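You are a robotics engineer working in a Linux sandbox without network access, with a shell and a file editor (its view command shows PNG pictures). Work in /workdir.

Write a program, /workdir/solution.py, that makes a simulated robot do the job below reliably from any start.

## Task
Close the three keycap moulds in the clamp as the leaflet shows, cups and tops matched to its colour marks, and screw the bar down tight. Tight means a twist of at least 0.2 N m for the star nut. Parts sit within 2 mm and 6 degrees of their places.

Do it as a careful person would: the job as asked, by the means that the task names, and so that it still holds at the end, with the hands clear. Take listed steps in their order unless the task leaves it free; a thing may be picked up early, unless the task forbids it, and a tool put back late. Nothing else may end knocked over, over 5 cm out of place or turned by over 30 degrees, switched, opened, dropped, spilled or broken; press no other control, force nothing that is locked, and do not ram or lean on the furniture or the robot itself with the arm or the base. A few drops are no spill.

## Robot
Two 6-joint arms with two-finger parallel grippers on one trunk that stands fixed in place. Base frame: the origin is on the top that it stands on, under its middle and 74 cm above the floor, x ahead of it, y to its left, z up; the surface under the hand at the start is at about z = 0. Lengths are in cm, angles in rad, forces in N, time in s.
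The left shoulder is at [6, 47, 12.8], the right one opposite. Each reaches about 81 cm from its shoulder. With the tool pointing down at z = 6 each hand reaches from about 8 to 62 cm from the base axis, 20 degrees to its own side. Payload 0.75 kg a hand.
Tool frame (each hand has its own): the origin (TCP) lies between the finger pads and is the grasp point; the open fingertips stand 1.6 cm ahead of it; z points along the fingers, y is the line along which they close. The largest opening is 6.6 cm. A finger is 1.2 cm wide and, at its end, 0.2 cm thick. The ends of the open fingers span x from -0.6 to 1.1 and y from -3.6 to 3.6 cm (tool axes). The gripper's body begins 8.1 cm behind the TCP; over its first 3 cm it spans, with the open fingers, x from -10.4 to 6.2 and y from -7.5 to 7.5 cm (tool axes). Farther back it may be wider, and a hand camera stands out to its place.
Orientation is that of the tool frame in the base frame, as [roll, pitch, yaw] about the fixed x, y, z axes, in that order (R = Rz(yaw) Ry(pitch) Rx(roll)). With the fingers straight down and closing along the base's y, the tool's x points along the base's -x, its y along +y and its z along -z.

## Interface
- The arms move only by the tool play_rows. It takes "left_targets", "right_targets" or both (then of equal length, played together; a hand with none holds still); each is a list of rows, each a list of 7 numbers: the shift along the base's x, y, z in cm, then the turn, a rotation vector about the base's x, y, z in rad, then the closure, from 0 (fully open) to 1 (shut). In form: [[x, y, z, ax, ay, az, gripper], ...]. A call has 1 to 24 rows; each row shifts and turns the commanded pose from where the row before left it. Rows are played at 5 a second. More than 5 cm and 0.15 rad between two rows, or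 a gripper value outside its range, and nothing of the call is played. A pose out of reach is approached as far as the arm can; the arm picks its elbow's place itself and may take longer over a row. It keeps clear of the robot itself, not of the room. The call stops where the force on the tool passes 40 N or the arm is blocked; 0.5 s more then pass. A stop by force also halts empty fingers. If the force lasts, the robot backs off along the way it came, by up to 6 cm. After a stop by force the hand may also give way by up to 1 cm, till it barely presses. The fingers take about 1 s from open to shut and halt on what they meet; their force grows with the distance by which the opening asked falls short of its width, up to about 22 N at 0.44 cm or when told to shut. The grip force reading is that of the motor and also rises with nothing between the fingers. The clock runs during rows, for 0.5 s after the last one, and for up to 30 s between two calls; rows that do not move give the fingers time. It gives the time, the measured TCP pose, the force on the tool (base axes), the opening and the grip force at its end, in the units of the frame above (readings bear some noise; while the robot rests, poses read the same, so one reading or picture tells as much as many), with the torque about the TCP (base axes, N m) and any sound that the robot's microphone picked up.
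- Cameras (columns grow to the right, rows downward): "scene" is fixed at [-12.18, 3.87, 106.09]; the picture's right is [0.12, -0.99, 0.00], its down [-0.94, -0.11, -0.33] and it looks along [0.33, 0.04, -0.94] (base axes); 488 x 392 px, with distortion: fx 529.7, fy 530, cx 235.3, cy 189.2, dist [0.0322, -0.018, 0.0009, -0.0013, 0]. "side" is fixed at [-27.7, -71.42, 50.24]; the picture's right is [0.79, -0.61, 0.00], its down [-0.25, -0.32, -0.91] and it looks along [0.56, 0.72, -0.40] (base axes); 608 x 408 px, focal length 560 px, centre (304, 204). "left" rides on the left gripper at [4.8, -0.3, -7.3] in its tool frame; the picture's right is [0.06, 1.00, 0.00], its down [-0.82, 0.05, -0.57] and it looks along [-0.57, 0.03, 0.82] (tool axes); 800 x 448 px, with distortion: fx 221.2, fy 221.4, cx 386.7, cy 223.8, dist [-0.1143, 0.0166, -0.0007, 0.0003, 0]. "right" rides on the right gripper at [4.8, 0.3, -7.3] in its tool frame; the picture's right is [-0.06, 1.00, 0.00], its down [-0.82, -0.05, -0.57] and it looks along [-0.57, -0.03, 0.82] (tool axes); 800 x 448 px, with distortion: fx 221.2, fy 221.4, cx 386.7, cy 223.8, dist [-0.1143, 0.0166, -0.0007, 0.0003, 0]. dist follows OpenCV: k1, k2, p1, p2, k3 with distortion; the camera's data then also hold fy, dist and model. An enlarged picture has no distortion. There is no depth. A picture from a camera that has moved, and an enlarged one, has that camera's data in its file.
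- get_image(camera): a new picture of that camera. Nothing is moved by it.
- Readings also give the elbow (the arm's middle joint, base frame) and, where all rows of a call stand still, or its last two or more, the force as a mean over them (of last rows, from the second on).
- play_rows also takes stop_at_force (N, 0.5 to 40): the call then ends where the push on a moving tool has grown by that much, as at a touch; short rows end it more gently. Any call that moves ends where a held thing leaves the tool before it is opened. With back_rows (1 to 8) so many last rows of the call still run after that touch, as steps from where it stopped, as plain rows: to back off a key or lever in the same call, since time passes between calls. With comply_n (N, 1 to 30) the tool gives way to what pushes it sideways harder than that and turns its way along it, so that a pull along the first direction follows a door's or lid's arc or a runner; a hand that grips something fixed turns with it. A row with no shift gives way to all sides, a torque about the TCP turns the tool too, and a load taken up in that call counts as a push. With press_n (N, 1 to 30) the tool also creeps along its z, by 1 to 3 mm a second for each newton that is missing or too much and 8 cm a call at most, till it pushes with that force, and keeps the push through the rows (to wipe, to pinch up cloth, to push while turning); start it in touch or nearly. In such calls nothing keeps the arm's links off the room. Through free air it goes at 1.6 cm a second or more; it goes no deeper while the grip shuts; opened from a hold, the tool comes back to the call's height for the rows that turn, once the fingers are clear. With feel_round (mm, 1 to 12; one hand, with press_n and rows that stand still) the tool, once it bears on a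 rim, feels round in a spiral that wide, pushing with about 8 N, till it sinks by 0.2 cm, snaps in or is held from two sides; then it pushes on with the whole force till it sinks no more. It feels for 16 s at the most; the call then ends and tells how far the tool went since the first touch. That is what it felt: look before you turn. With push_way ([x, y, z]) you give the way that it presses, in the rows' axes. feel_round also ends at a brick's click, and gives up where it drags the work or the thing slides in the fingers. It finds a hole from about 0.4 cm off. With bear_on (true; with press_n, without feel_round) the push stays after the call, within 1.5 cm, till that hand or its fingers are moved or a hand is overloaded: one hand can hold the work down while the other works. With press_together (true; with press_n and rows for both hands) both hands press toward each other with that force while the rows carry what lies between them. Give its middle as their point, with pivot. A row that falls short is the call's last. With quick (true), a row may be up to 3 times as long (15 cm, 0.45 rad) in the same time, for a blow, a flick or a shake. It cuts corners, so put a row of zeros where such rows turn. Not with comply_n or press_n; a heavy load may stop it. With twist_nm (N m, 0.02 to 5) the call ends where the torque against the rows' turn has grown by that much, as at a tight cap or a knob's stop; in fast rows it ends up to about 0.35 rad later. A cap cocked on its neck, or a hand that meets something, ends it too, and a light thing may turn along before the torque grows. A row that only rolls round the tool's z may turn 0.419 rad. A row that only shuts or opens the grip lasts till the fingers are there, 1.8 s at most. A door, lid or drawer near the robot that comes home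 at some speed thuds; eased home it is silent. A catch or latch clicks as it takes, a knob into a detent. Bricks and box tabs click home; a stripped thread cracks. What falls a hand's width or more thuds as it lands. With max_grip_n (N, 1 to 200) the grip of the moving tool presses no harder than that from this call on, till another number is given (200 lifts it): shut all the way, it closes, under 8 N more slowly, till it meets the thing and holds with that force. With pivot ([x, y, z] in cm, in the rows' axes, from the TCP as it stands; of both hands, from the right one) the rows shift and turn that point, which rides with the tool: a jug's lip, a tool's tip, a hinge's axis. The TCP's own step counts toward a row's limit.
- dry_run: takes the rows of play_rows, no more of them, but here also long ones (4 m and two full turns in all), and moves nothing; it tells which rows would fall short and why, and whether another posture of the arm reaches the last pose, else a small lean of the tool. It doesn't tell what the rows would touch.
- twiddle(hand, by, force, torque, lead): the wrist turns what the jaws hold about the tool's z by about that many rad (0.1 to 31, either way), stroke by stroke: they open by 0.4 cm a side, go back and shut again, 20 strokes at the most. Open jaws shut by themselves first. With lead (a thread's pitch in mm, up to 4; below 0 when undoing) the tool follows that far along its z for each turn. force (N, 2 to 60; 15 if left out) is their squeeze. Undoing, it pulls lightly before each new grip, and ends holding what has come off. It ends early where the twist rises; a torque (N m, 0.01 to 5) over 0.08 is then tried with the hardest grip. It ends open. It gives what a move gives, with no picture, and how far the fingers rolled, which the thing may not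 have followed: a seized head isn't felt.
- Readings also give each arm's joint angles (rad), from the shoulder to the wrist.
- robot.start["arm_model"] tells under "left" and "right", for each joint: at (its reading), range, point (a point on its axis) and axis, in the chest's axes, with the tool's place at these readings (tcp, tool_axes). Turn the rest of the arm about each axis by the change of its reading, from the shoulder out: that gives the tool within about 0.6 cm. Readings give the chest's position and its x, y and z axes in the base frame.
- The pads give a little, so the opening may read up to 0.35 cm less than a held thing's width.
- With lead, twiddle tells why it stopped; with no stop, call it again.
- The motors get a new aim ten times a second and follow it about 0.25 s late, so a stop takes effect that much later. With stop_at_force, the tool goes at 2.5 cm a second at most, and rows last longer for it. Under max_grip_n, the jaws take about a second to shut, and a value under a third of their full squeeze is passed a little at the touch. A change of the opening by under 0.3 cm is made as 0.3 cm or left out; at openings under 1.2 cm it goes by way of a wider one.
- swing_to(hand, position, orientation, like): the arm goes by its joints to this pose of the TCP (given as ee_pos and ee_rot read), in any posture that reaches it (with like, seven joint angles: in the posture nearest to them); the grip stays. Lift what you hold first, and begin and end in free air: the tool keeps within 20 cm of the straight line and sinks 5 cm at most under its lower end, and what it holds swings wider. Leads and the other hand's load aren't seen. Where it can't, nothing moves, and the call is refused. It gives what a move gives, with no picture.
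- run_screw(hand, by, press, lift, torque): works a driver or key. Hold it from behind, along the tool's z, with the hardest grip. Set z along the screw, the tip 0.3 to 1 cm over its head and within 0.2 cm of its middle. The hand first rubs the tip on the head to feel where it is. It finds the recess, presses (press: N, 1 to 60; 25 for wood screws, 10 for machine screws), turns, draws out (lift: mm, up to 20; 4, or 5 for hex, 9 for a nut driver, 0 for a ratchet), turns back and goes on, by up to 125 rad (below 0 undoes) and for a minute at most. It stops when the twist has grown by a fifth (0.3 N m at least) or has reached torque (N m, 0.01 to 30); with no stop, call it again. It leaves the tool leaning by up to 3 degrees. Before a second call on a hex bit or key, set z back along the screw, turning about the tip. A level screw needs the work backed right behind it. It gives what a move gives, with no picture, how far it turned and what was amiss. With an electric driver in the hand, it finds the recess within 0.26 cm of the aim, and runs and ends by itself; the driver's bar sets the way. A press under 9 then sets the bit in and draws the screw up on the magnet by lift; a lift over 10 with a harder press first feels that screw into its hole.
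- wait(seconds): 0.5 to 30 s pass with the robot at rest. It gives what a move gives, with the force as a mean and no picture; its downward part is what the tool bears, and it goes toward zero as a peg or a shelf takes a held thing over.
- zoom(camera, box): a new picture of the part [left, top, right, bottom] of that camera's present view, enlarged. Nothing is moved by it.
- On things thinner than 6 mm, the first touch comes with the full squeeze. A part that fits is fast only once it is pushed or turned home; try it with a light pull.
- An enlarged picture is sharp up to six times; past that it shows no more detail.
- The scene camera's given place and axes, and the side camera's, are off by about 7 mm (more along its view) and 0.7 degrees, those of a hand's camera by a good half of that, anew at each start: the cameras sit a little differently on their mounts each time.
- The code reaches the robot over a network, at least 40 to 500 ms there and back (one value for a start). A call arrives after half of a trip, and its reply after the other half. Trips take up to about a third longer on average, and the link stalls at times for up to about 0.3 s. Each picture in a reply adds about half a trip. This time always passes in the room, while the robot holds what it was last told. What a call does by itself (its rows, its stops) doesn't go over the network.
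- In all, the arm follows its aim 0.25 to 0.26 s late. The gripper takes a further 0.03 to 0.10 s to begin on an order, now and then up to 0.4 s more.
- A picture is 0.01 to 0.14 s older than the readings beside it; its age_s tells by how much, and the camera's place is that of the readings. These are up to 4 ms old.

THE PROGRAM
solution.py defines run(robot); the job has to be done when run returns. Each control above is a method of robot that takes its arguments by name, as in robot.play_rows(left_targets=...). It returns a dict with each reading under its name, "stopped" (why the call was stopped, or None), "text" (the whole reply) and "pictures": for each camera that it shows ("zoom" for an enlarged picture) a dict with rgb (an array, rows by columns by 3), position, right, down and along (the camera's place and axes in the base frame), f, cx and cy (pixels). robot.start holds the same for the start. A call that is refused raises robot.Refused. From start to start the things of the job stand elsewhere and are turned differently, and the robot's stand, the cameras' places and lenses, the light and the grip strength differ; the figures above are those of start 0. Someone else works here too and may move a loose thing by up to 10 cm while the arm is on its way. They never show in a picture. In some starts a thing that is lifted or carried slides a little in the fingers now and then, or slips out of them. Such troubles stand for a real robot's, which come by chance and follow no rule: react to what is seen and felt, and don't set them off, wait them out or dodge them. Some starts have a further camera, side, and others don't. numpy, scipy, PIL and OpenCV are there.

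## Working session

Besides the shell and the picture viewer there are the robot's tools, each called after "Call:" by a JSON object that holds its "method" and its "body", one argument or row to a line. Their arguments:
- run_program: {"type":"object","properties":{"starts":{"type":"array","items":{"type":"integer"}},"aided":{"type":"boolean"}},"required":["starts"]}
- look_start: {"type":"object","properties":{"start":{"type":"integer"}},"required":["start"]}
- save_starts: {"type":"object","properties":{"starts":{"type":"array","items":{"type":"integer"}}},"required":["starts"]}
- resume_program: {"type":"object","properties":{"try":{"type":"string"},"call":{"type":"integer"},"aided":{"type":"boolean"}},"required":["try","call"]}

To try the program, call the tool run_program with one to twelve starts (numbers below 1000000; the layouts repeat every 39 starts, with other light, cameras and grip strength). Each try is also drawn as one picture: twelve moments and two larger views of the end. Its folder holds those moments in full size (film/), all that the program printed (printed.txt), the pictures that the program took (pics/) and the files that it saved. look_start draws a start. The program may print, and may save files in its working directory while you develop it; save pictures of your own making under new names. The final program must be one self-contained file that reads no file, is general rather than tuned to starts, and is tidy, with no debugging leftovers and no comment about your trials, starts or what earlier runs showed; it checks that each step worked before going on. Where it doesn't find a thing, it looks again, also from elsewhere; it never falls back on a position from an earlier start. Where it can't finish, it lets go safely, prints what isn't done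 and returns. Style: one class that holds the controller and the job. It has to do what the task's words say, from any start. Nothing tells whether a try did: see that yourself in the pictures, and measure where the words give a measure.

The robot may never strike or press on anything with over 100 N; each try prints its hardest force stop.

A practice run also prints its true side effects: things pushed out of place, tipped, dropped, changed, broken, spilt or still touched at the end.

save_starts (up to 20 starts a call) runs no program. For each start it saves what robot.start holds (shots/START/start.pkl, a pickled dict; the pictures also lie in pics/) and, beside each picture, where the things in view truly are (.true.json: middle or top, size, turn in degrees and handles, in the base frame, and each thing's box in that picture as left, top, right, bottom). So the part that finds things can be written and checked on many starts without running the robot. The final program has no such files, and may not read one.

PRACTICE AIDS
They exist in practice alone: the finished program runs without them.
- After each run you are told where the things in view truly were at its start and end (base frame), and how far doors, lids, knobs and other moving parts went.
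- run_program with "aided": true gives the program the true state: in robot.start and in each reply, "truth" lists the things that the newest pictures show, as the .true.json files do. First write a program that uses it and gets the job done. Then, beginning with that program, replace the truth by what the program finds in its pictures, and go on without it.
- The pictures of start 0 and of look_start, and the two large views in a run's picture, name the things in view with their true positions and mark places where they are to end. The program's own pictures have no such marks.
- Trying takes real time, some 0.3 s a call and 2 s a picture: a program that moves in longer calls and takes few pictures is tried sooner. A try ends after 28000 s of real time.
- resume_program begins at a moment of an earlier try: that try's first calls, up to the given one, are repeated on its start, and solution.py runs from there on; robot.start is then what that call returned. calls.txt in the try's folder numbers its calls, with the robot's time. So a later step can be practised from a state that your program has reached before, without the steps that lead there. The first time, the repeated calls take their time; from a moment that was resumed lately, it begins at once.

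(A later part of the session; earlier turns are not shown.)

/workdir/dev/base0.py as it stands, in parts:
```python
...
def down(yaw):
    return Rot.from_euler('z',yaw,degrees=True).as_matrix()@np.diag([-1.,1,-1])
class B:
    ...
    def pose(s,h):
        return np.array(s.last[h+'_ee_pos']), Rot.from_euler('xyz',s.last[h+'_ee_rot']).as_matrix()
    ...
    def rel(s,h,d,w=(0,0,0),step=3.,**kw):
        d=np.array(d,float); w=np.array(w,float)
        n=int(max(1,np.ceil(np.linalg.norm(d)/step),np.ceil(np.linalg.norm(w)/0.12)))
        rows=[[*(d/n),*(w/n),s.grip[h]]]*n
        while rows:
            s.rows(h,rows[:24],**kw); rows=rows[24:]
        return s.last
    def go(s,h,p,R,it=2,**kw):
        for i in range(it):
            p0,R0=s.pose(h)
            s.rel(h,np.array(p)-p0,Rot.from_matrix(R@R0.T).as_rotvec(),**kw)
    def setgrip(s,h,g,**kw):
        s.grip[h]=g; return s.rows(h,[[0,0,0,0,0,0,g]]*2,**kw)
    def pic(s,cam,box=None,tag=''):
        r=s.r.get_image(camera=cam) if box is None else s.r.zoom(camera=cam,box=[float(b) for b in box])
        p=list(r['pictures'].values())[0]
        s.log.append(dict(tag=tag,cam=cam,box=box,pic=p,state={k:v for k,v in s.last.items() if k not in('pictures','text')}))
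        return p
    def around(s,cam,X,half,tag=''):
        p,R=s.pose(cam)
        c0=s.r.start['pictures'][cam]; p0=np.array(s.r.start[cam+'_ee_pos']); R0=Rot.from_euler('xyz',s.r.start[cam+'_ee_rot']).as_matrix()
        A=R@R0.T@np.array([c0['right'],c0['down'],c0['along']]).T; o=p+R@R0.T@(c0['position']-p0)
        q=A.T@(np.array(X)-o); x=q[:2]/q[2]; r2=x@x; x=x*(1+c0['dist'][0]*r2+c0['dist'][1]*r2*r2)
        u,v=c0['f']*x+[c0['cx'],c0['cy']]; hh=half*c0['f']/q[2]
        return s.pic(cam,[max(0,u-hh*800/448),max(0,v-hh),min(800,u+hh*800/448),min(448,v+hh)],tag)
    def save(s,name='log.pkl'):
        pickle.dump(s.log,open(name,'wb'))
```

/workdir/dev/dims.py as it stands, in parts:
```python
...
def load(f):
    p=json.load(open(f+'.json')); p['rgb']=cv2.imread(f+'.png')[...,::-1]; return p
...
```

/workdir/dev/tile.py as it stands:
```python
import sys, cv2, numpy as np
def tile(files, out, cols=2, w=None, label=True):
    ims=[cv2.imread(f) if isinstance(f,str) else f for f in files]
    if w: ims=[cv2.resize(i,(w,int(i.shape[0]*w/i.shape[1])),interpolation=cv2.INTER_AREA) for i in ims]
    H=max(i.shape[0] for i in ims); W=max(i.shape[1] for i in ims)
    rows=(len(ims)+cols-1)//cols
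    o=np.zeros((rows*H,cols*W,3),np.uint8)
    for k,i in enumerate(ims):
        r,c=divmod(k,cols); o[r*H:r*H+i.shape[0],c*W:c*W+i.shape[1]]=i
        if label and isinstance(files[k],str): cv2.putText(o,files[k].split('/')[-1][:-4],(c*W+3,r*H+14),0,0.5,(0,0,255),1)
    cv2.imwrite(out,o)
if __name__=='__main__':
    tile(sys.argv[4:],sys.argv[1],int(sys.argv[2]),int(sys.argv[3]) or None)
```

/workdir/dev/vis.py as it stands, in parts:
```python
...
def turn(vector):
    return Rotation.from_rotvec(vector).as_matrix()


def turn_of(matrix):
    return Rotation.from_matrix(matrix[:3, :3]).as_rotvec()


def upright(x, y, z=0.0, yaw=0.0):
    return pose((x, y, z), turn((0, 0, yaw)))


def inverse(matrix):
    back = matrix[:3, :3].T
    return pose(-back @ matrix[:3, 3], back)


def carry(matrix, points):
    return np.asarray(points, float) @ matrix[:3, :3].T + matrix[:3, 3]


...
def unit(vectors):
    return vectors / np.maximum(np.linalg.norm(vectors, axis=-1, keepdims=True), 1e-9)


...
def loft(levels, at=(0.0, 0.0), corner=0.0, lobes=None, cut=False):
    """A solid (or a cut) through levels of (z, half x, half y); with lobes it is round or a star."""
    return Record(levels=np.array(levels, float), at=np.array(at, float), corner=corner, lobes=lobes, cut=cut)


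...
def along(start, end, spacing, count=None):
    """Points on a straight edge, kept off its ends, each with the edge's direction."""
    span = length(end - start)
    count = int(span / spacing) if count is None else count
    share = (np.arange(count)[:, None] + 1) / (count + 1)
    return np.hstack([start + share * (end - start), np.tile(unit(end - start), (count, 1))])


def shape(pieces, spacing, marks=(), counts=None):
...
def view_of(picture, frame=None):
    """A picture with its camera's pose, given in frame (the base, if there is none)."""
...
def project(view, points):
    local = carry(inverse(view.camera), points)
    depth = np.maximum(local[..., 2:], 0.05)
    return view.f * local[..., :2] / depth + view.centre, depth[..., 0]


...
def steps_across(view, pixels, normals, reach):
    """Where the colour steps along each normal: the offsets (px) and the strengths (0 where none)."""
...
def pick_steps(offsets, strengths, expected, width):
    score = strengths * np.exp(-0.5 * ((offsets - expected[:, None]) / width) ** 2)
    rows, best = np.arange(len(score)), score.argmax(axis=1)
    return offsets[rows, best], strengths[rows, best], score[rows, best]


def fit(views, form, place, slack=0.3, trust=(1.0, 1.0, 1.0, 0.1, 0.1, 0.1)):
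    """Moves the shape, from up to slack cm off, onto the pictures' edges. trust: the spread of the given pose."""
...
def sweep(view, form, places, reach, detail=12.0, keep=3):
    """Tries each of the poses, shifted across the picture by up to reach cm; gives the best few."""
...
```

View /workdir/dev/t.png

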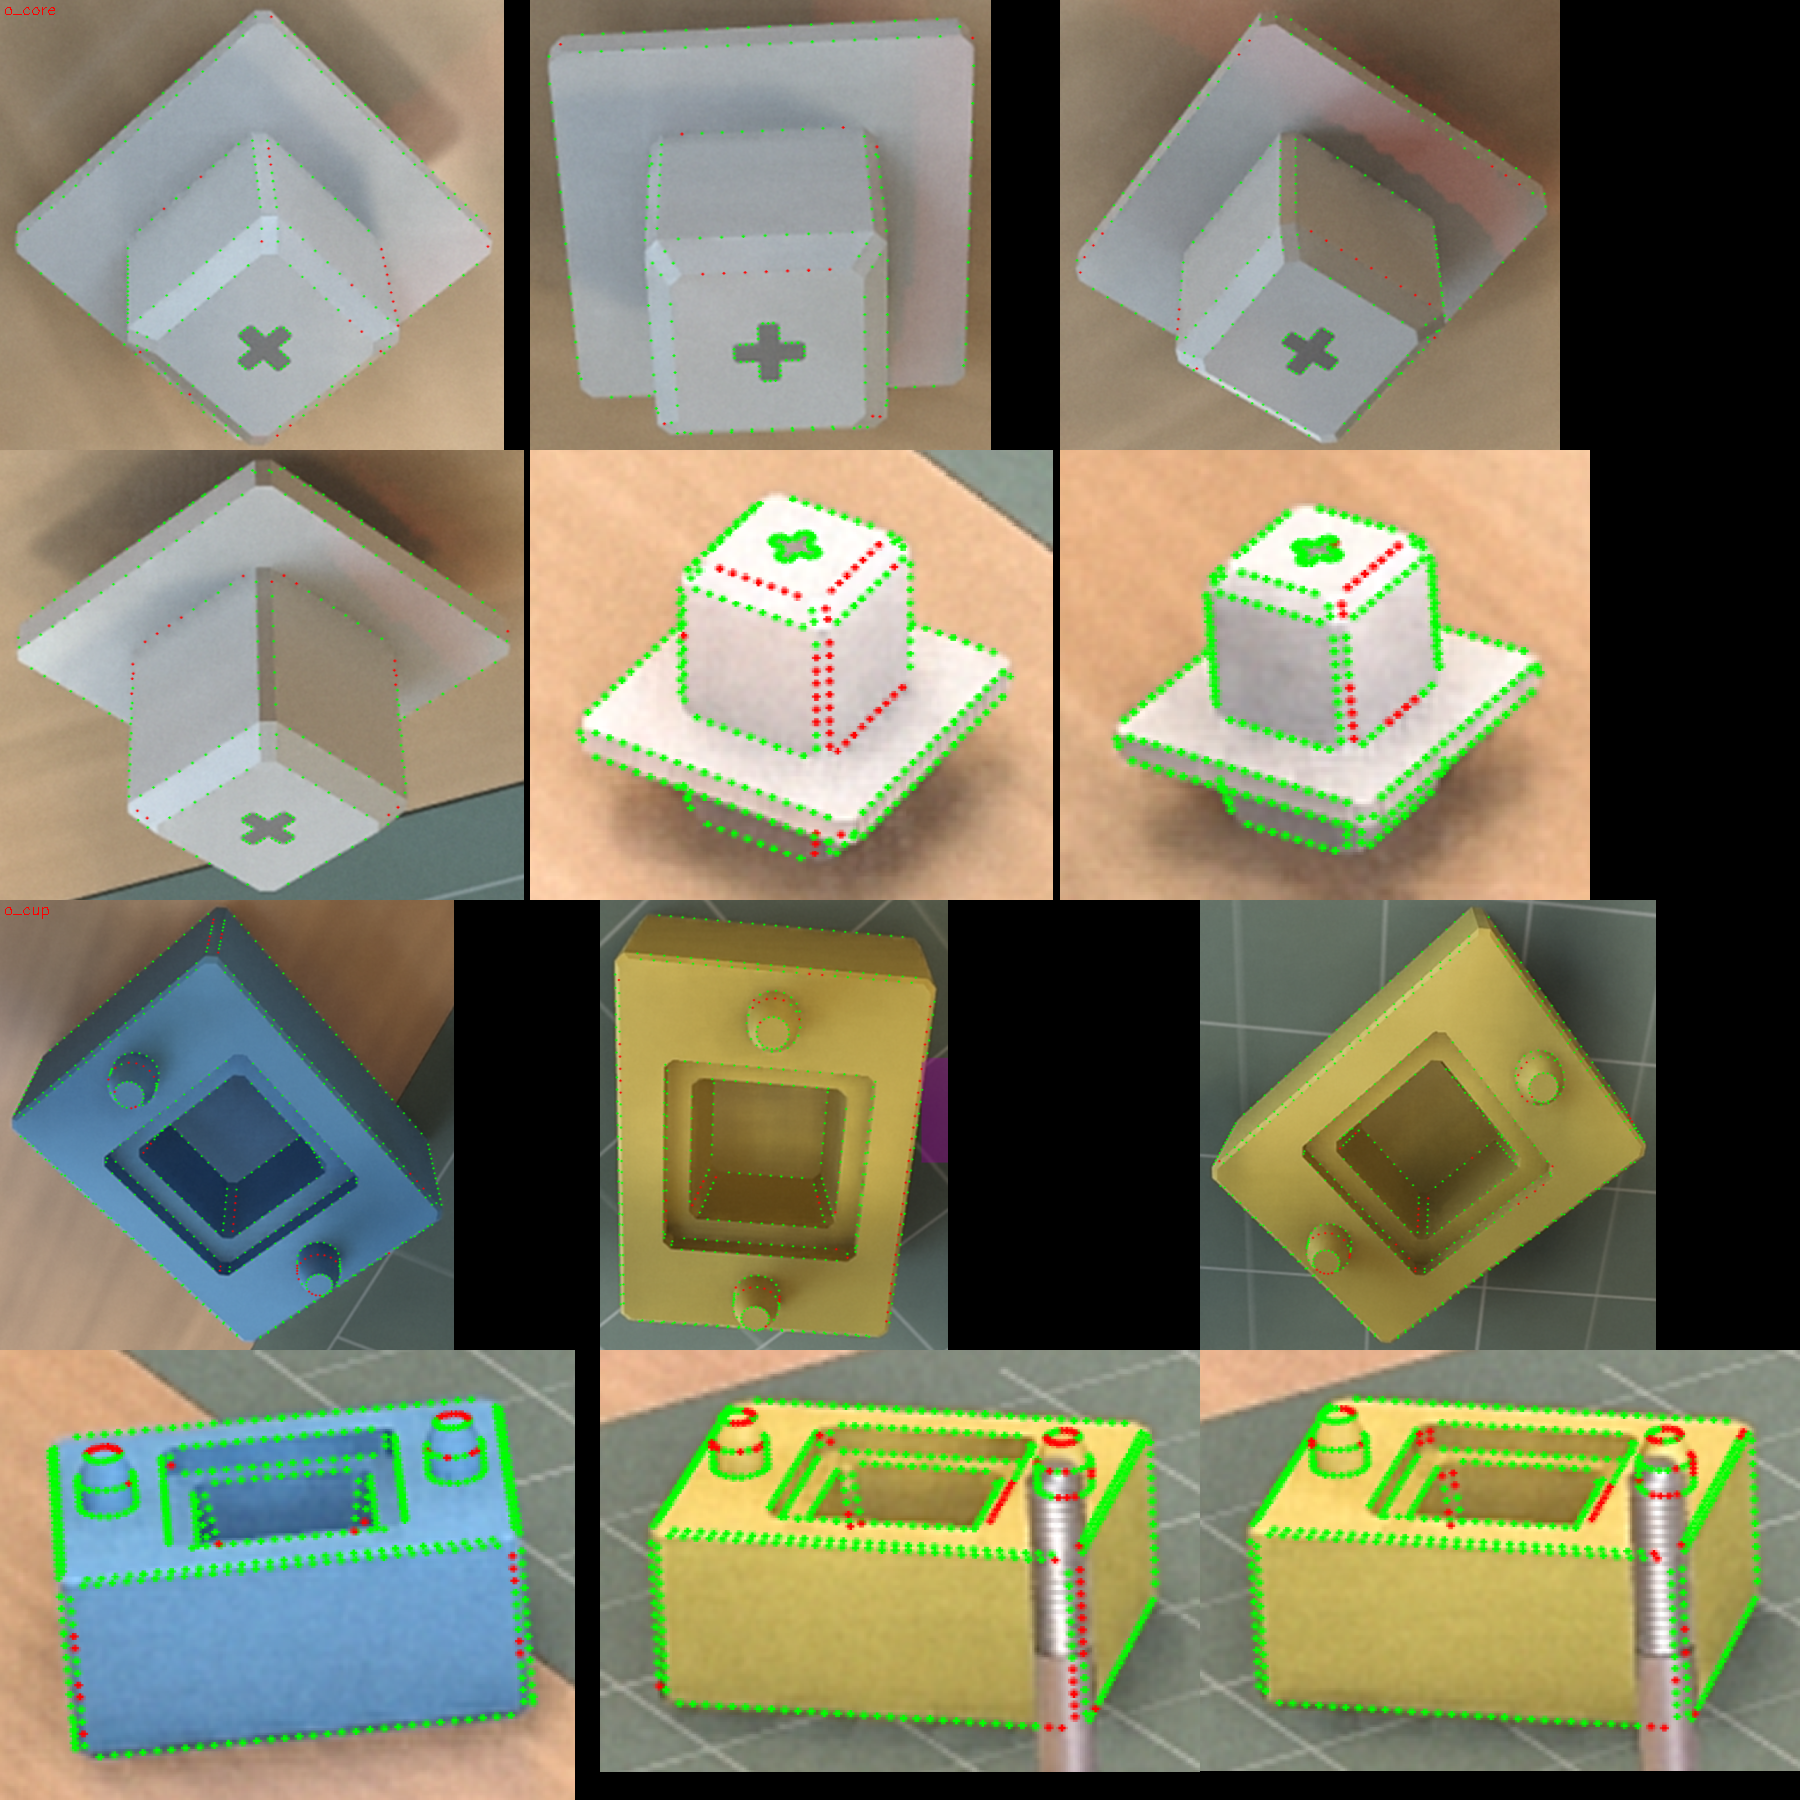

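```bash
cd /workdir; cat dev/base0.py > solution.py; cat >> solution.py <<'E'
def run(robot):
    b=B(robot)
    b.rel('left',[0,0,4]); b.go('left',[20,35,22],down(0),it=1)
    h='right'; C=[22.4,1.2,1]
    b.go(h,[22,-8,14],down(0),it=1); b.go(h,[23,0,10],down(-90))
    for i in range(7):
        b.rel(h,[0,0,0]); b.around(h,C,8,'roll')
        if i<6: b.rel(h,[0,0,0],b.pose(h)[1][:,2]*-np.radians(30))
    for i in range(3):
        b.rel(h,[0,0,0],b.pose(h)[1][:,2]*np.radians(30)); b.rel(h,[0,0,0]); b.around(h,C,8,'roll')
    b.go(h,[23,0,7],down(0),it=1)
    for ax in range(3):
        for sg in (1,-1,):
            for i in range(7):
                d=np.zeros(3); d[ax]=0.15*sg
                b.rel(h,d); b.around(h,C,6,f'step {ax} {sg}')
    b.go(h,[23,-10,16],down(0),it=1)
    for g in (0,0.25,0.5,0.75,0.9):
        b.setgrip(h,g); b.rel(h,[0,0,0])
        b.pic(h,[0,0,800,448],'fw'); b.pic(h,[270,150,530,295],'fz')
    b.setgrip(h,0)
    b.go(h,[25,-30,20],down(0),it=1)
    h='left'
    b.go(h,[22,8,14],down(0),it=1); b.go(h,[23,2,10],down(-90))
    for i in range(7):
        b.rel(h,[0,0,0]); b.around(h,C,8,'roll')
        if i<6: b.rel(h,[0,0,0],b.pose(h)[1][:,2]*-np.radians(30))
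    b.go(h,[23,10,16],down(0),it=1)
    for g in (0,0.5,0.75):
        b.setgrip(h,g); b.rel(h,[0,0,0])
        b.pic(h,[270,150,530,295],'fz')
    b.save()
E
cat > dev/parts.py <<'E'


def squares(*levels):
    return [(z, half, half) for z, half in levels]


def cross_mark(reach, half, z):
    strokes = []
    for s in (1, -1):
        strokes += [((s * reach, -half, z), (s * reach, half, z)), ((-half, s * reach, z), (half, s * reach, z))]
        for t in (1, -1):
            corner = (s * half, t * half, z)
            strokes += [(corner, (s * reach, t * half, z)), (corner, (s * half, t * reach, z))]
    return strokes


def clamp_pieces():
    pieces = [loft([(0, 11.5, 3.5), (1.2, 11.5, 3.5)])]
    for x in POCKETS:
        pieces += [loft([(0.62, 1.865, 2.46), (1.2, 1.865, 2.46)], (x, 0), cut=True), loft([(0.62, 1.3, 1.9)], (x, 0)),
                   loft([(1.2, 1.6, 0.3)], (x, 3)), loft([(1.2, 1.6, 0.3)], (x, -3))]
    return pieces + [loft(squares((1.2, 0.3), (6.75, 0.3), (7.0, 0.22)), (x, 0), lobes=0) for x in STUDS]


POCKETS = (-6.0, 0.0, 6.0)
STUDS = (-10.2, 10.2)
SHAPES = {
    'clamp': shape(clamp_pieces(), 0.25),
    'cup': shape([loft([(0.12, 1.8, 2.4), (2.15, 1.8, 2.4), (2.2, 1.75, 2.35)], corner=0.1),
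                  loft(squares((1.89, 1.24), (2.2, 1.24)), corner=0.1, cut=True),
                  loft(squares((0.8, 0.747), (1.89, 0.94)), corner=0.1, cut=True)]
                 + [loft(squares((2.2, 0.3), (2.5, 0.3), (2.8, 0.176)), (0, y), lobes=0) for y in (1.84, -1.84)], 0.15),
    'core': shape([loft(squares((0, 0.6), (0.78, 0.74)), corner=0.08),
                   loft(squares((0.78, 1.2), (1.0, 1.2)), corner=0.07),
                   loft(squares((1.0, 0.65), (2.15, 0.65), (2.3, 0.52)), corner=0.07)],
                  0.12, cross_mark(0.19, 0.057, 2.305)),
    'top': shape([loft([(0, 1.8, 2.4), (1.6, 1.8, 2.4)]), loft(squares((0, 0.72), (1.6, 0.71)), cut=True)]
                 + [loft(squares((0, 0.337), (1.6, 0.337)), (0, y), lobes=0, cut=True) for y in (1.84, -1.84)], 0.15),
    'bar': shape([loft([(0, 11.3, 1.5), (1, 11.3, 1.5)])]
                 + [loft(squares((0, 0.37), (1, 0.37)), (x, 0), lobes=0, cut=True) for x in STUDS], 0.25),
    'nut': shape([loft(squares((0.03, 1.3), (1.22, 1.3), (1.3, 1.25)), lobes=0.111),
                  loft(squares((0, 0.335), (1.3, 0.335)), lobes=0, cut=True)], 0.15),
}
E
```

```text
(no output)
```

Call:
{"method": "run_program", "body": {
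  "starts": [0]
}}

```text
start 0: the program ran to its end; ended at 188 s after 175 calls; force stops 0; side effects: none; picture: runs/008_start0/film.png
truly, at the start (base frame, cm): mould clamp middle [22.4, 1.2, 3.5], turned -83.0 degrees; mould cup middle [14.8, 19.9, 1.4], turned 65.0 degrees; mould cup middle [25.2, 21.3, 1.4], turned 45.0 degrees; mould cup middle [30.7, 34.8, 1.4], turned 29.0 degrees; stem core middle [8.3, -0.5, 1.2], turned 116.0 degrees; stem core middle [6.0, 11.1, 1.2], turned 48.0 degrees; stem core middle [13.4, -16.3, 1.2], turned 111.0 degrees; mould top middle [13.9, -25.1, 0.8], turned -84.0 degrees; mould top middle [39.1, -17.4, 0.8], turned -39.0 degrees; mould top middle [23.4, -16.9, 0.8], turned -98.0 degrees; pressure bar middle [32.6, 6.7, 0.5], turned -92.0 degrees; star nut middle [12.1, 8.0, 0.7], turned 99.0 degrees; star nut middle [43.6, -30.4, 0.7], turned -6.0 degrees; mould leaflet middle [47.8, 19.9, 13.3], turned -94.0 degrees; green t-shirt middle [69.6, -30.0, 0.2], its own corners (two of the hem, then the upper outer ends) [[87.9, -16.5, 0.2], [87.8, -43.4, 0.5], [60.9, -50.9, 0.3], [60.9, -9.1, 0.3]], the middle of its top edge [53.6, -30.0, 0.2], 100% lying open; volume knob middle [34.2, 45.1, 0.8], turned -90.0 degrees
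truly, at the end (base frame, cm): mould clamp middle [22.4, 1.2, 3.5], turned -83.0 degrees; mould cup middle [14.8, 19.9, 1.4], turned 65.0 degrees; mould cup middle [25.2, 21.3, 1.4], turned 45.0 degrees; mould cup middle [30.7, 34.8, 1.4], turned 29.0 degrees; stem core middle [8.3, -0.5, 1.2], turned 116.0 degrees; stem core middle [6.0, 11.1, 1.2], turned 48.0 degrees; stem core middle [13.4, -16.3, 1.2], turned 111.0 degrees; mould top middle [13.9, -25.1, 0.8], turned -84.0 degrees; mould top middle [39.1, -17.4, 0.8], turned -39.0 degrees; mould top middle [23.4, -16.9, 0.8], turned -98.0 degrees; pressure bar middle [32.6, 6.7, 0.5], turned -92.0 degrees; star nut middle [12.1, 8.0, 0.7], turned 99.0 degrees; star nut middle [43.6, -30.4, 0.7], turned -6.0 degrees; mould leaflet middle [47.8, 19.9, 13.3], turned -94.0 degrees; pad switch middle [19.8, 45.1, 0.8], turned -94.0 degrees; pad keycap middle [29.4, 45.1, 0.6], turned -88.0 degrees
```

```bash
cd /workdir/dev; cat > lib.py <<'E'
exec(open('/workdir/dev/vis.py').read()); exec(open('/workdir/dev/parts.py').read())
np.set_printoptions(precision=3, suppress=True, linewidth=200)
E
cat > an1.py <<'E'
from lib import *
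import pickle
L=pickle.load(open('../runs/008_start0/log.pkl','rb'))
form=SHAPES['clamp']; T=upright(22.4,1.2,0,np.radians(-83))
out=[]; prev=None
for e in L:
    if not e['tag'].startswith(('roll','step')): continue
    v=view_of(e['pic']); h=e['cam']
    b=(v.rgb.max(axis=2)>75).astype(np.uint8); v.free=cv2.erode(cv2.morphologyEx(b,cv2.MORPH_CLOSE,np.ones((15,15))),np.ones((7,7)))
    o=v.camera[:3,3]
    if e['tag']=='roll' or prev is None:
        c=[pose(o)@pose(rotation=turn(np.radians([a,b,d])))@pose(-o)@T for d in(-4,-2,0,2,4) for a in(-4,0,4) for b in(-4,0,4)]
        r=max((fit([v],form,fit([v],form,p,0.5).place,0.1) for s,p in sweep(v,form,c,2,keep=4)),key=lambda r:r.quality)
    else: r=fit([v],form,fit([v],form,prev,0.4).place,0.1)
    prev=r.place
    tool=pose(e['state'][h+'_ee_pos'],Rotation.from_euler('xyz',e['state'][h+'_ee_rot']).as_matrix())
    cam_true=T@inverse(r.place)@v.camera
    tool_true=T@inverse(r.place)@tool
    out.append((e['tag'],h,cam_true,v.camera,tool,e['state'][h+'_joint angles']))
    print(h[0],e['tag'],round(r.quality,2),'read',tool[:3,3],'d',(tool_true[:3,3]-tool[:3,3]).round(2),'E',np.degrees(turn_of(tool_true@inverse(tool))).round(2))
pickle.dump(out,open('an1.pkl','wb'))
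E
python3 an1.py
```

```text
r roll 0.88 read [22.97  0.36  9.57] d [-0.11 -0.09 -0.53] E [-1.13 -1.08  0.08]
r roll 0.87 read [22.58  0.1   9.3 ] d [-0.04 -0.23 -0.5 ] E [-1.02 -1.16  0.13]
r roll 0.88 read [22.69  0.19  9.77] d [ 0.11 -0.31 -0.49] E [-1.17 -1.05  0.08]
r roll 0.85 read [22.72  0.14  9.8 ] d [ 0.3  -0.31 -0.51] E [-1.09 -0.86  0.11]
r roll 0.87 read [22.61  0.24 10.01] d [ 0.42 -0.2  -0.5 ] E [-1.21 -0.94  0.12]
r roll 0.88 read [22.58  0.15  9.97] d [ 0.44 -0.06 -0.53] E [-1.27 -1.06  0.11]
r roll 0.87 read [22.68  0.08 10.01] d [ 0.5   0.09 -0.57] E [-1.24 -0.81  0.14]
r roll 0.89 read [22.88  0.06 10.08] d [ 0.43 -0.07 -0.52] E [-1.21 -1.11  0.11]
r roll 0.84 read [23.1   0.08 10.  ] d [ 0.41 -0.22 -0.53] E [-1.25 -1.    0.11]
r roll 0.88 read [23.12  0.06 10.05] d [ 0.3  -0.32 -0.5 ] E [-1.11 -1.02  0.11]
r step 0 1 0.81 read [23.04  0.17  6.7 ] d [ 0.27 -0.3  -0.49] E [-1.11 -1.15  0.21]
r step 0 1 0.8 read [23.04  0.17  6.7 ] d [ 0.27 -0.3  -0.49] E [-1.12 -1.17  0.21]
r step 0 1 0.8 read [23.01  0.07  6.69] d [ 0.29 -0.28 -0.46] E [-1.1  -1.14  0.2 ]
r step 0 1 0.8 read [23.06  0.06  6.69] d [ 0.27 -0.27 -0.5 ] E [-1.1  -1.14  0.22]
r step 0 1 0.81 read [23.09  0.09  6.73] d [ 0.28 -0.27 -0.5 ] E [-1.09 -1.13  0.23]
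r step 0 1 0.85 read [23.26  0.03  6.75] d [ 0.28 -0.26 -0.48] E [-1.11 -0.9   0.19]
r step 0 1 0.87 read [23.43  0.08  6.81] d [ 0.29 -0.29 -0.49] E [-1.1  -0.94  0.2 ]
r step 0 -1 0.87 read [23.46  0.12  6.82] d [ 0.28 -0.29 -0.48] E [-1.09 -0.97  0.19]
r step 0 -1 0.87 read [23.46  0.12  6.82] d [ 0.28 -0.29 -0.48] E [-1.09 -0.97  0.19]
r step 0 -1 0.87 read [23.49  0.16  6.82] d [ 0.3  -0.27 -0.51] E [-1.1  -0.94  0.19]
r step 0 -1 0.87 read [23.49  0.17  6.8 ] d [ 0.3  -0.28 -0.51] E [-1.09 -0.96  0.2 ]
r step 0 -1 0.86 read [23.39  0.18  6.72] d [ 0.29 -0.27 -0.5 ] E [-1.06 -0.9   0.2 ]
r step 0 -1 0.81 read [23.14  0.13  6.58] d [ 0.28 -0.29 -0.48] E [-1.11 -1.09  0.21]
r step 0 -1 0.82 read [23.01  0.2   6.56] d [ 0.26 -0.29 -0.49] E [-1.09 -1.12  0.19]
r step 1 1 0.83 read [22.96  0.22  6.56] d [ 0.26 -0.29 -0.49] E [-1.1  -1.17  0.19]
r step 1 1 0.83 read [22.88  0.16  6.65] d [ 0.27 -0.28 -0.48] E [-1.12 -1.21  0.18]
r step 1 1 0.83 read [22.93  0.28  6.82] d [ 0.26 -0.28 -0.5 ] E [-1.12 -1.18  0.2 ]
r step 1 1 0.8 read [22.94  0.49  6.97] d [ 0.26 -0.27 -0.48] E [-1.11 -1.15  0.18]
r step 1 1 0.8 read [22.99  0.6   6.91] d [ 0.27 -0.25 -0.49] E [-1.1  -1.12  0.19]
r step 1 1 0.81 read [22.93  0.73  6.95] d [ 0.3  -0.29 -0.5 ] E [-1.12 -1.13  0.18]
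r step 1 1 0.8 read [22.98  0.96  7.02] d [ 0.27 -0.28 -0.5 ] E [-1.1  -1.1   0.18]
r step 1 -1 0.81 read [22.98  1.02  6.99] d [ 0.25 -0.27 -0.51] E [-1.08 -1.13  0.17]
r step 1 -1 0.81 read [22.95  0.94  6.81] d [ 0.27 -0.27 -0.49] E [-1.09 -1.13  0.18]
r step 1 -1 0.82 read [22.88  0.79  6.59] d [ 0.28 -0.28 -0.5 ] E [-1.11 -1.17  0.17]
r step 1 -1 0.83 read [22.82  0.58  6.26] d [ 0.23 -0.28 -0.48] E [-1.14 -1.21  0.19]
r step 1 -1 0.83 read [22.79  0.45  6.11] d [ 0.26 -0.29 -0.5 ] E [-1.11 -1.24  0.19]
r step 1 -1 0.85 read [22.75  0.37  6.08] d [ 0.24 -0.28 -0.49] E [-1.14 -1.28  0.21]
r step 1 -1 0.85 read [22.69  0.19  6.04] d [ 0.24 -0.28 -0.48] E [-1.13 -1.3   0.19]
r step 2 1 0.85 read [22.68  0.17  6.14] d [ 0.24 -0.29 -0.49] E [-1.14 -1.31  0.22]
r step 2 1 0.86 read [22.63  0.04  6.14] d [ 0.26 -0.28 -0.5 ] E [-1.13 -1.32  0.19]
r step 2 1 0.83 read [22.64  0.01  6.31] d [ 0.24 -0.26 -0.48] E [-1.14 -1.28  0.2 ]
r step 2 1 0.82 read [22.58 -0.11  6.3 ] d [ 0.26 -0.3  -0.49] E [-1.13 -1.33  0.19]
r step 2 1 0.81 read [22.58 -0.12  6.35] d [ 0.26 -0.28 -0.48] E [-1.12 -1.33  0.19]
r step 2 1 0.82 read [22.57 -0.13  6.5 ] d [ 0.25 -0.29 -0.49] E [-1.15 -1.32  0.19]
r step 2 1 0.85 read [22.59 -0.1   6.62] d [ 0.27 -0.27 -0.51] E [-1.17 -1.28  0.19]
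r step 2 -1 0.85 read [22.62 -0.03  6.71] d [ 0.27 -0.29 -0.5 ] E [-1.12 -1.31  0.18]
r step 2 -1 0.82 read [22.62 -0.02  6.71] d [ 0.27 -0.29 -0.49] E [-1.12 -1.32  0.18]
r step 2 -1 0.84 read [22.63  0.05  6.72] d [ 0.25 -0.27 -0.49] E [-1.13 -1.3   0.2 ]
r step 2 -1 0.85 read [22.69  0.16  6.72] d [ 0.25 -0.27 -0.49] E [-1.11 -1.3   0.19]
r step 2 -1 0.84 read [22.66  0.18  6.65] d [ 0.27 -0.28 -0.49] E [-1.13 -1.3   0.2 ]
r step 2 -1 0.83 read [22.71  0.25  6.61] d [ 0.24 -0.25 -0.5 ] E [-1.1  -1.27  0.21]
r step 2 -1 0.85 read [22.74  0.3   6.58] d [ 0.26 -0.26 -0.5 ] E [-1.12 -1.27  0.19]
l roll 0.9 read [23.15  1.7   9.63] d [0.21 0.94 0.96] E [2.24 0.54 2.19]
l roll 0.86 read [22.96  1.85  9.59] d [0.14 0.81 0.97] E [2.2  1.02 2.26]
l roll 0.85 read [22.98  1.86  9.6 ] d [0.06 0.63 0.96] E [2.12 0.93 2.31]
l roll 0.83 read [22.93  1.85  9.72] d [0.13 0.43 0.96] E [1.96 1.12 2.32]
l roll 0.87 read [22.98  1.96  9.88] d [0.23 0.35 0.95] E [1.7  0.96 2.34]
l roll 0.88 read [22.99  1.87  9.97] d [0.37 0.31 0.93] E [1.52 0.68 2.34]
l roll 0.88 read [22.97  1.92  9.96] d [0.63 0.4  0.91] E [1.49 1.04 2.39]
```

```bash
cd /workdir; cat > dev/kin.py <<'E'
from lib import *
class Kin:
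    def __init__(s,start,h):
        m=start['arm_model'][h]; idx=[0,1,3,4,5,6]
        s.at=np.array(m['at'])[idx]; s.pt=np.array(m['point'])[idx]; s.ax=unit(np.array(m['axis'])[idx])
        s.chest=pose(start['chest position'],np.array(start['chest axes']).T)
        s.T0=pose(m['tcp'],Rotation.from_matrix(np.array(m['tool_axes']).T).as_matrix()); s.idx=idx
    def fk(s,q):
        M=s.chest.copy(); P=[];A=[]
        for p,a,d in zip(s.pt,s.ax,q-s.at):
            P.append(carry(M,p)); A.append(M[:3,:3]@a); R=turn(a*d); M=M@pose(p-R@p,R)
        T=M@s.T0; A=np.array(A)
        return T,np.vstack([np.cross(A,T[:3,3]-np.array(P)).T,A.T])
    def ik(s,T,q):
        q=q.copy()
        for i in range(20):
            M,J=s.fk(q); e=np.r_[T[:3,3]-M[:3,3],turn_of(T@inverse(M))]; q+=np.clip(np.linalg.solve(J,e),-.3,.3)
            if abs(e).max()<1e-6: break
        return q
def readpose(r,h): return pose(r[h+'_ee_pos'],Rotation.from_euler('xyz',r[h+'_ee_rot']).as_matrix())
E
cat dev/base0.py > solution.py; cat >> solution.py <<'E'
sys.path.insert(0,'/workdir/dev')
from kin import *
def run(robot):
    b=B(robot); h='right'; K=Kin(robot.start,h); log=[]
    b.rel('left',[0,0,4]); b.go('left',[20,35,22],down(0),it=1)
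    print(robot.dry_run(right_targets=[[0,0,0,0,0,0,0],[0,60,0,0,0,0,0]])['text'])
    print(robot.dry_run(right_targets=[[-30,25,-18,0,0,0,0]]))
    st=dict(q=K.at.copy())
    def jq(qs,tag):
        rows=[]; T=K.fk(st['q'])[0]
        for q in qs:
            N=K.fk(q)[0]; rows.append([*(N[:3,3]-T[:3,3]),*turn_of(N@inverse(T)),0]); T=N
        st['q']=np.array(qs[-1]); r=b.rows(h,rows)
        log.append((tag,np.array(qs),readpose(r,h),np.array(r[h+'_joint angles'])[K.idx],r[h+'_wrist_force'],r['time']))
    q1=K.ik(pose([23,-2,12],down(0)),K.at)
    jq([K.at+(q1-K.at)*(i+1)/12 for i in range(12)],'go')
    for j in range(6):
        e=np.eye(6)[j]*0.001
        for sg,n in ((1,16),(-1,28),(1,12)):
            for i in range(n): jq([st['q']+e*sg],f'ramp{j}')
    pickle.dump(log,open('j.pkl','wb'))
E
cd dev; cat > an2.py <<'E'
from kin import *
import pickle
from scipy.optimize import least_squares
O=pickle.load(open('an1.pkl','rb')); L=pickle.load(open('../runs/008_start0/log.pkl','rb'))
MT={}
for h in('right','left'):
    D=[o for o in O if o[0]=='roll' and o[1]==h]
    given=[inverse(o[4])@o[3] for o in D]; G=pose(np.mean([g[:3,3] for g in given],0),Rotation.from_matrix([g[:3,:3] for g in given]).mean().as_matrix())
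    def res(x):
        M=pose(G[:3,3]+[x[0],x[1],0],turn([x[2],x[3],0])@G[:3,:3]); out=[]
        for o in D:
            tt=o[2]@inverse(M); rd=o[3]@inverse(G)
            out+=[*(tt[:3,3]-rd[:3,3]-x[4:7]),*(10*(turn_of(tt@inverse(rd))-x[7:10]))]
        return np.array(out)
    r=least_squares(res,np.zeros(10)); print(h,G[:3,3],'dxy',r.x[:2],'rot',np.degrees(r.x[2:4]),'rms',r.fun.std())
    MT[h]=(G,pose(G[:3,3]+[r.x[0],r.x[1],0],turn([r.x[2],r.x[3],0])@G[:3,:3]))
pickle.dump(MT,open('mt.pkl','wb'))
from tile import tile
ims=[]
for e in L:
    if e['tag'] in('fz','fw'): print(e['tag'],e['cam'],e['state'][e['cam']+'_finger_gap'],e['pic']['f'],e['pic']['cx'],e['pic']['cy'])
    if e['tag'] in('fz','fw') and e['cam']=='right' and round(e['state']['right_finger_gap']) in(7,3,2): ims.append(np.ascontiguousarray((255*(e['pic']['rgb'][...,::-1]/255.)**0.6).astype(np.uint8)))
tile(ims,'t.png',2)
E
python3 an2.py
```

```text
right [ 4.709  0.318 -7.276] dxy [-0.106 -0.299] rot [-0.062  0.074] rms 0.015025741341304816
left [ 4.742 -0.172 -7.129] dxy [ 0.246 -0.185] rot [-0.064  0.356] rms 0.02053322766241662
fw right 6.59 184.0 391.6 222.9
fz right 6.59 641.4 355.8 227.7
fw right 5.0 184.0 391.6 222.9
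fz right 5.0 641.4 355.8 227.7
fw right 3.3 184.0 391.6 222.9
fz right 3.3 641.4 355.8 227.7
fw right 1.69 184.0 391.6 222.9
fz right 1.69 641.4 355.8 227.7
fw right 0.6 184.0 391.6 222.9
fz right 0.6 641.4 355.8 227.7
fz left 6.59 641.4 355.8 227.7
fz left 3.3 641.4 355.8 227.7
fz left 1.69 641.4 355.8 227.7
```

Call:
{"method": "run_program", "body": {
  "starts": [0]
}}

```text
start 0: the program ran to its end; ended at 383 s after 341 calls; force stops 0; side effects: none; picture: runs/009_start0/film.png
truly, at the start (base frame, cm): mould clamp middle [22.4, 1.2, 3.5], turned -83.0 degrees; mould cup middle [14.8, 19.9, 1.4], turned 65.0 degrees; mould cup middle [25.2, 21.3, 1.4], turned 45.0 degrees; mould cup middle [30.7, 34.8, 1.4], turned 29.0 degrees; stem core middle [8.3, -0.5, 1.2], turned 116.0 degrees; stem core middle [6.0, 11.1, 1.2], turned 48.0 degrees; stem core middle [13.4, -16.3, 1.2], turned 111.0 degrees; mould top middle [13.9, -25.1, 0.8], turned -84.0 degrees; mould top middle [39.1, -17.4, 0.8], turned -39.0 degrees; mould top middle [23.4, -16.9, 0.8], turned -98.0 degrees; pressure bar middle [32.6, 6.7, 0.5], turned -92.0 degrees; star nut middle [12.1, 8.0, 0.7], turned 99.0 degrees; star nut middle [43.6, -30.4, 0.7], turned -6.0 degrees; mould leaflet middle [47.8, 19.9, 13.3], turned -94.0 degrees; green t-shirt middle [69.6, -30.0, 0.2], its own corners (two of the hem, then the upper outer ends) [[87.9, -16.5, 0.2], [87.8, -43.4, 0.5], [60.9, -50.9, 0.3], [60.9, -9.1, 0.3]], the middle of its top edge [53.6, -30.0, 0.2], 100% lying open; volume knob middle [34.2, 45.1, 0.8], turned -90.0 degrees
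truly, at the end (base frame, cm): mould clamp middle [22.4, 1.2, 3.5], turned -83.0 degrees; mould cup middle [14.8, 19.9, 1.4], turned 65.0 degrees; mould cup middle [25.2, 21.3, 1.4], turned 45.0 degrees; mould cup middle [30.7, 34.8, 1.4], turned 29.0 degrees; stem core middle [8.3, -0.5, 1.2], turned 116.0 degrees; stem core middle [6.0, 11.1, 1.2], turned 48.0 degrees; stem core middle [13.4, -16.3, 1.2], turned 111.0 degrees; mould top middle [13.9, -25.1, 0.8], turned -84.0 degrees; mould top middle [39.1, -17.4, 0.8], turned -39.0 degrees; mould top middle [23.4, -16.9, 0.8], turned -98.0 degrees; pressure bar middle [32.6, 6.7, 0.5], turned -92.0 degrees; star nut middle [12.1, 8.0, 0.7], turned 99.0 degrees; star nut middle [43.6, -30.4, 0.7], turned -6.0 degrees; pad switch middle [19.8, 45.1, 0.8], turned -94.0 degrees; pad keycap middle [29.4, 45.1, 0.6], turned -88.0 degrees; pad switch middle [19.8, 49.9, 0.8], turned -86.0 degrees
right hand would fall short: row 2 (row 2: the arm is stretched; short by 38.8 cm and 0.0 rad; no clear posture reaches the last pose from here)
{'stopped': None, 'text': 'every row is in reach', 'every row is in reach': '', 'pictures': {}}
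```

View /workdir/dev/t.png

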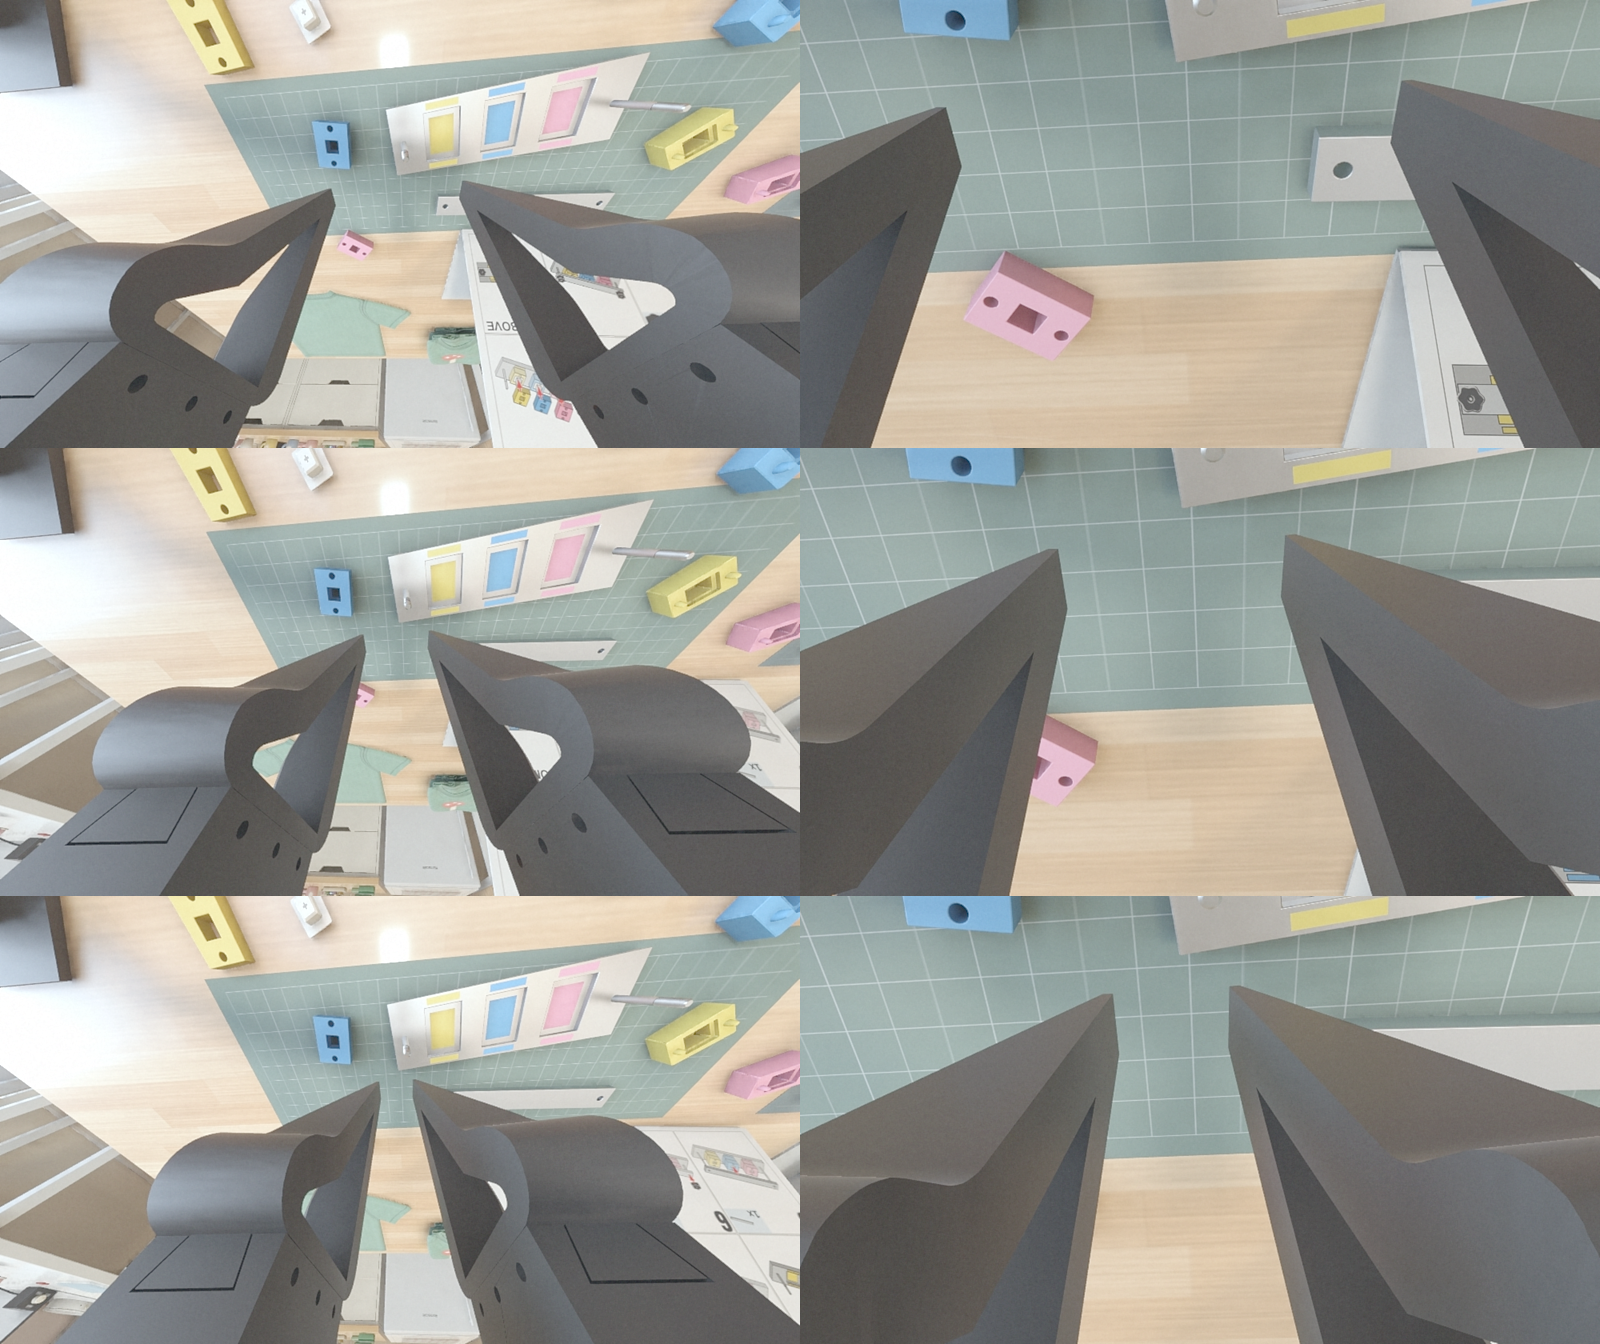

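```bash
cd /workdir/dev; cat > an3.py <<'E'
from kin import *
import pickle
start=pickle.load(open('../shots/0/start.pkl','rb')); K=Kin(start,'right')
log=pickle.load(open('../runs/009_start0/j.pkl','rb'))
qc=np.array([l[1][-1] for l in log]); qm=np.array([K.ik(l[2],l[1][-1]) for l in log]); qr=np.array([l[3] for l in log])
im=np.full((900,1500,3),255,np.uint8)
for j in range(6):
    i=[k for k,l in enumerate(log) if l[0]==f'ramp{j}']; i=[i[0]-1]+i
    ox,oy=(j%3)*500+20,(j//3)*450+225
    c=qc[i,j]-qc[i[0],j]
    for arr,col in((c,(0,0,0)),(qm[i,j]-qm[i[0],j],(0,0,255)),(qr[i,j]-qm[i[0],j],(255,0,0))):
        pts=np.c_[ox+8*np.arange(len(i)),oy-arr*12000].astype(np.int32); cv2.polylines(im,[pts],False,col,1,cv2.LINE_AA)
        for p in pts: cv2.circle(im,tuple(p),2,col,-1)
    lag=(qc[i,j]-qm[i,j])*1000; print(j,'lag mrad',lag.min().round(1),lag.max().round(1),'others range',(np.ptp(qm[i],axis=0)*1000).round(1))
cv2.imwrite('t.png',im)
print((qm-qr).mean(0)*1000,(qm-qr).std(0)*1000)
for k in range(1,20): print(log[k][2][:3,3],end='')
E
python3 an3.py
cat > an4.py <<'E'
from kin import *
import pickle
from scipy.optimize import least_squares
L=[e for e in pickle.load(open('../runs/008_start0/log.pkl','rb')) if e['tag']=='fz']; MT=pickle.load(open('mt.pkl','rb'))
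par=dict(x0=-0.2,x1=0.85,u=-0.1,t=0.2,s0=0.4,s1=0.25,k=0.09,k2=0.42,zr=0.,zl=0.)
def edges(p,gap):
    E=[]
    for s in(1,-1):
        f=lambda x,u,h:np.array([x,s*(gap/2+u),1.6-h]); H=2.5
        E+=[along(f(p['x0'],p['u'],0),f(p['x1'],p['u'],0),0,14),along(f(p['x1'],p['u'],0),f(p['x1'],p['u']+p['t'],0),0,3),
            along(f(p['x0'],p['u'],0),f(p['x0']-p['s0']*H,p['u']+p['k']*H,H),0,20),
            along(f(p['x1'],p['u']+p['t'],0),f(p['x1']+p['s1']*H,p['u']+p['t']+p['k2']*H,H),0,20),
            along(f(p['x1'],p['u'],0),f(p['x1']+p['s1']*H,p['u']+p['k']*H,H),0,20)]
    return np.vstack(E)
V=[view_of(e['pic']) for e in L]; keys=list(par); x=np.array([par[k] for k in keys]); x0=x.copy()
def proj(x,v,e,d=0):
    p=dict(zip(keys,x)); M=MT[e['cam']][1].copy(); M[2,3]+=p['z'+e['cam'][0]]; v.camera=M
    E=edges(p,e['state'][e['cam']+'_finger_gap']); return project(v,E[:,:3]+d*E[:,3:])[0]
for w in(20,14,10,6,4,2,1.5,1.3):
    D=[]
    for v,e in zip(V,L):
        px=proj(x,v,e); nm=unit(proj(x,v,e,0.01)-px)[:,::-1]*[1,-1]
        o,s=steps_across(v,px,nm,int(2*w)+3); o,s,sc=pick_steps(o,s**(8 if w>3 else 1),np.zeros(len(px)),w); D.append((px+o[:,None]*nm,nm,s*((px>3).all(1)&(px<[797,445]).all(1))))
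    r=least_squares(lambda x:np.concatenate([((proj(x,v,e)-d[0])*d[1]).sum(1)*d[2] for v,e,d in zip(V,L,D)]+[x-x0]),x,loss='cauchy',f_scale=w/2); x=r.x
print(); print(dict(zip(keys,x.round(3).tolist())),np.median(abs(r.fun)))
from tile import tile
ims=[]
for v,e in list(zip(V,L))[::2]:
    im=np.ascontiguousarray((255*(v.rgb[...,::-1]/255.)**0.6).astype(np.uint8))
    for p in proj(x,v,e): cv2.circle(im,tuple(np.rint(p*8).astype(int)),8,(0,0,255),-1,cv2.LINE_AA,3)
    ims.append(im)
tile(ims,'t2.png',2)
E
python3 an4.py
```

```text
0 lag mrad -13.6 1.5 others range [15.3  6.4 15.5  5.1 11.7  6. ]
1 lag mrad -19.1 10.3 others range [ 1.9 13.5  8.4  4.9 15.9  4.1]
2 lag mrad -17.0 -2.8 others range [ 1.   2.3 19.1  2.2 14.6  1.9]
3 lag mrad 4.6 20.4 others range [ 1.7  2.1  3.8 19.7 10.5  3.7]
4 lag mrad -4.8 9.4 others range [ 0.9  2.3  5.1  7.6 22.7  2.5]
5 lag mrad -17.5 2.4 others range [ 1.   1.6  2.5  4.3  9.8 13.5]
[ 0.344  0.377 -0.873 -0.399  0.352  0.192] [0.479 0.689 1.181 0.858 1.205 0.819]
[22.88 -2.41 11.72][22.9  -2.38 11.76][22.93 -2.27 11.8 ][22.91 -2.36 11.79][22.91 -2.37 11.79][22.9  -2.37 11.79][22.87 -2.35 11.79][22.78 -2.27 11.79][22.73 -2.27 11.79][22.54 -2.19 11.81][22.55 -2.19 11.87][22.5  -2.17 11.87][22.44 -2.14 11.87][22.42 -2.12 11.87][22.42 -2.12 11.87][22.42 -2.12 11.87][22.42 -2.12 11.87][22.42 -2.12 11.87][22.42 -2.11 11.87]
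{'x0': -0.162, 'x1': 0.85, 'u': 0.001, 't': 0.117, 's0': 0.355, 's1': 0.327, 'k': 0.1, 'k2': 0.13, 'zr': 0.129, 'zl': -1.096} 0.7746659617967172
```

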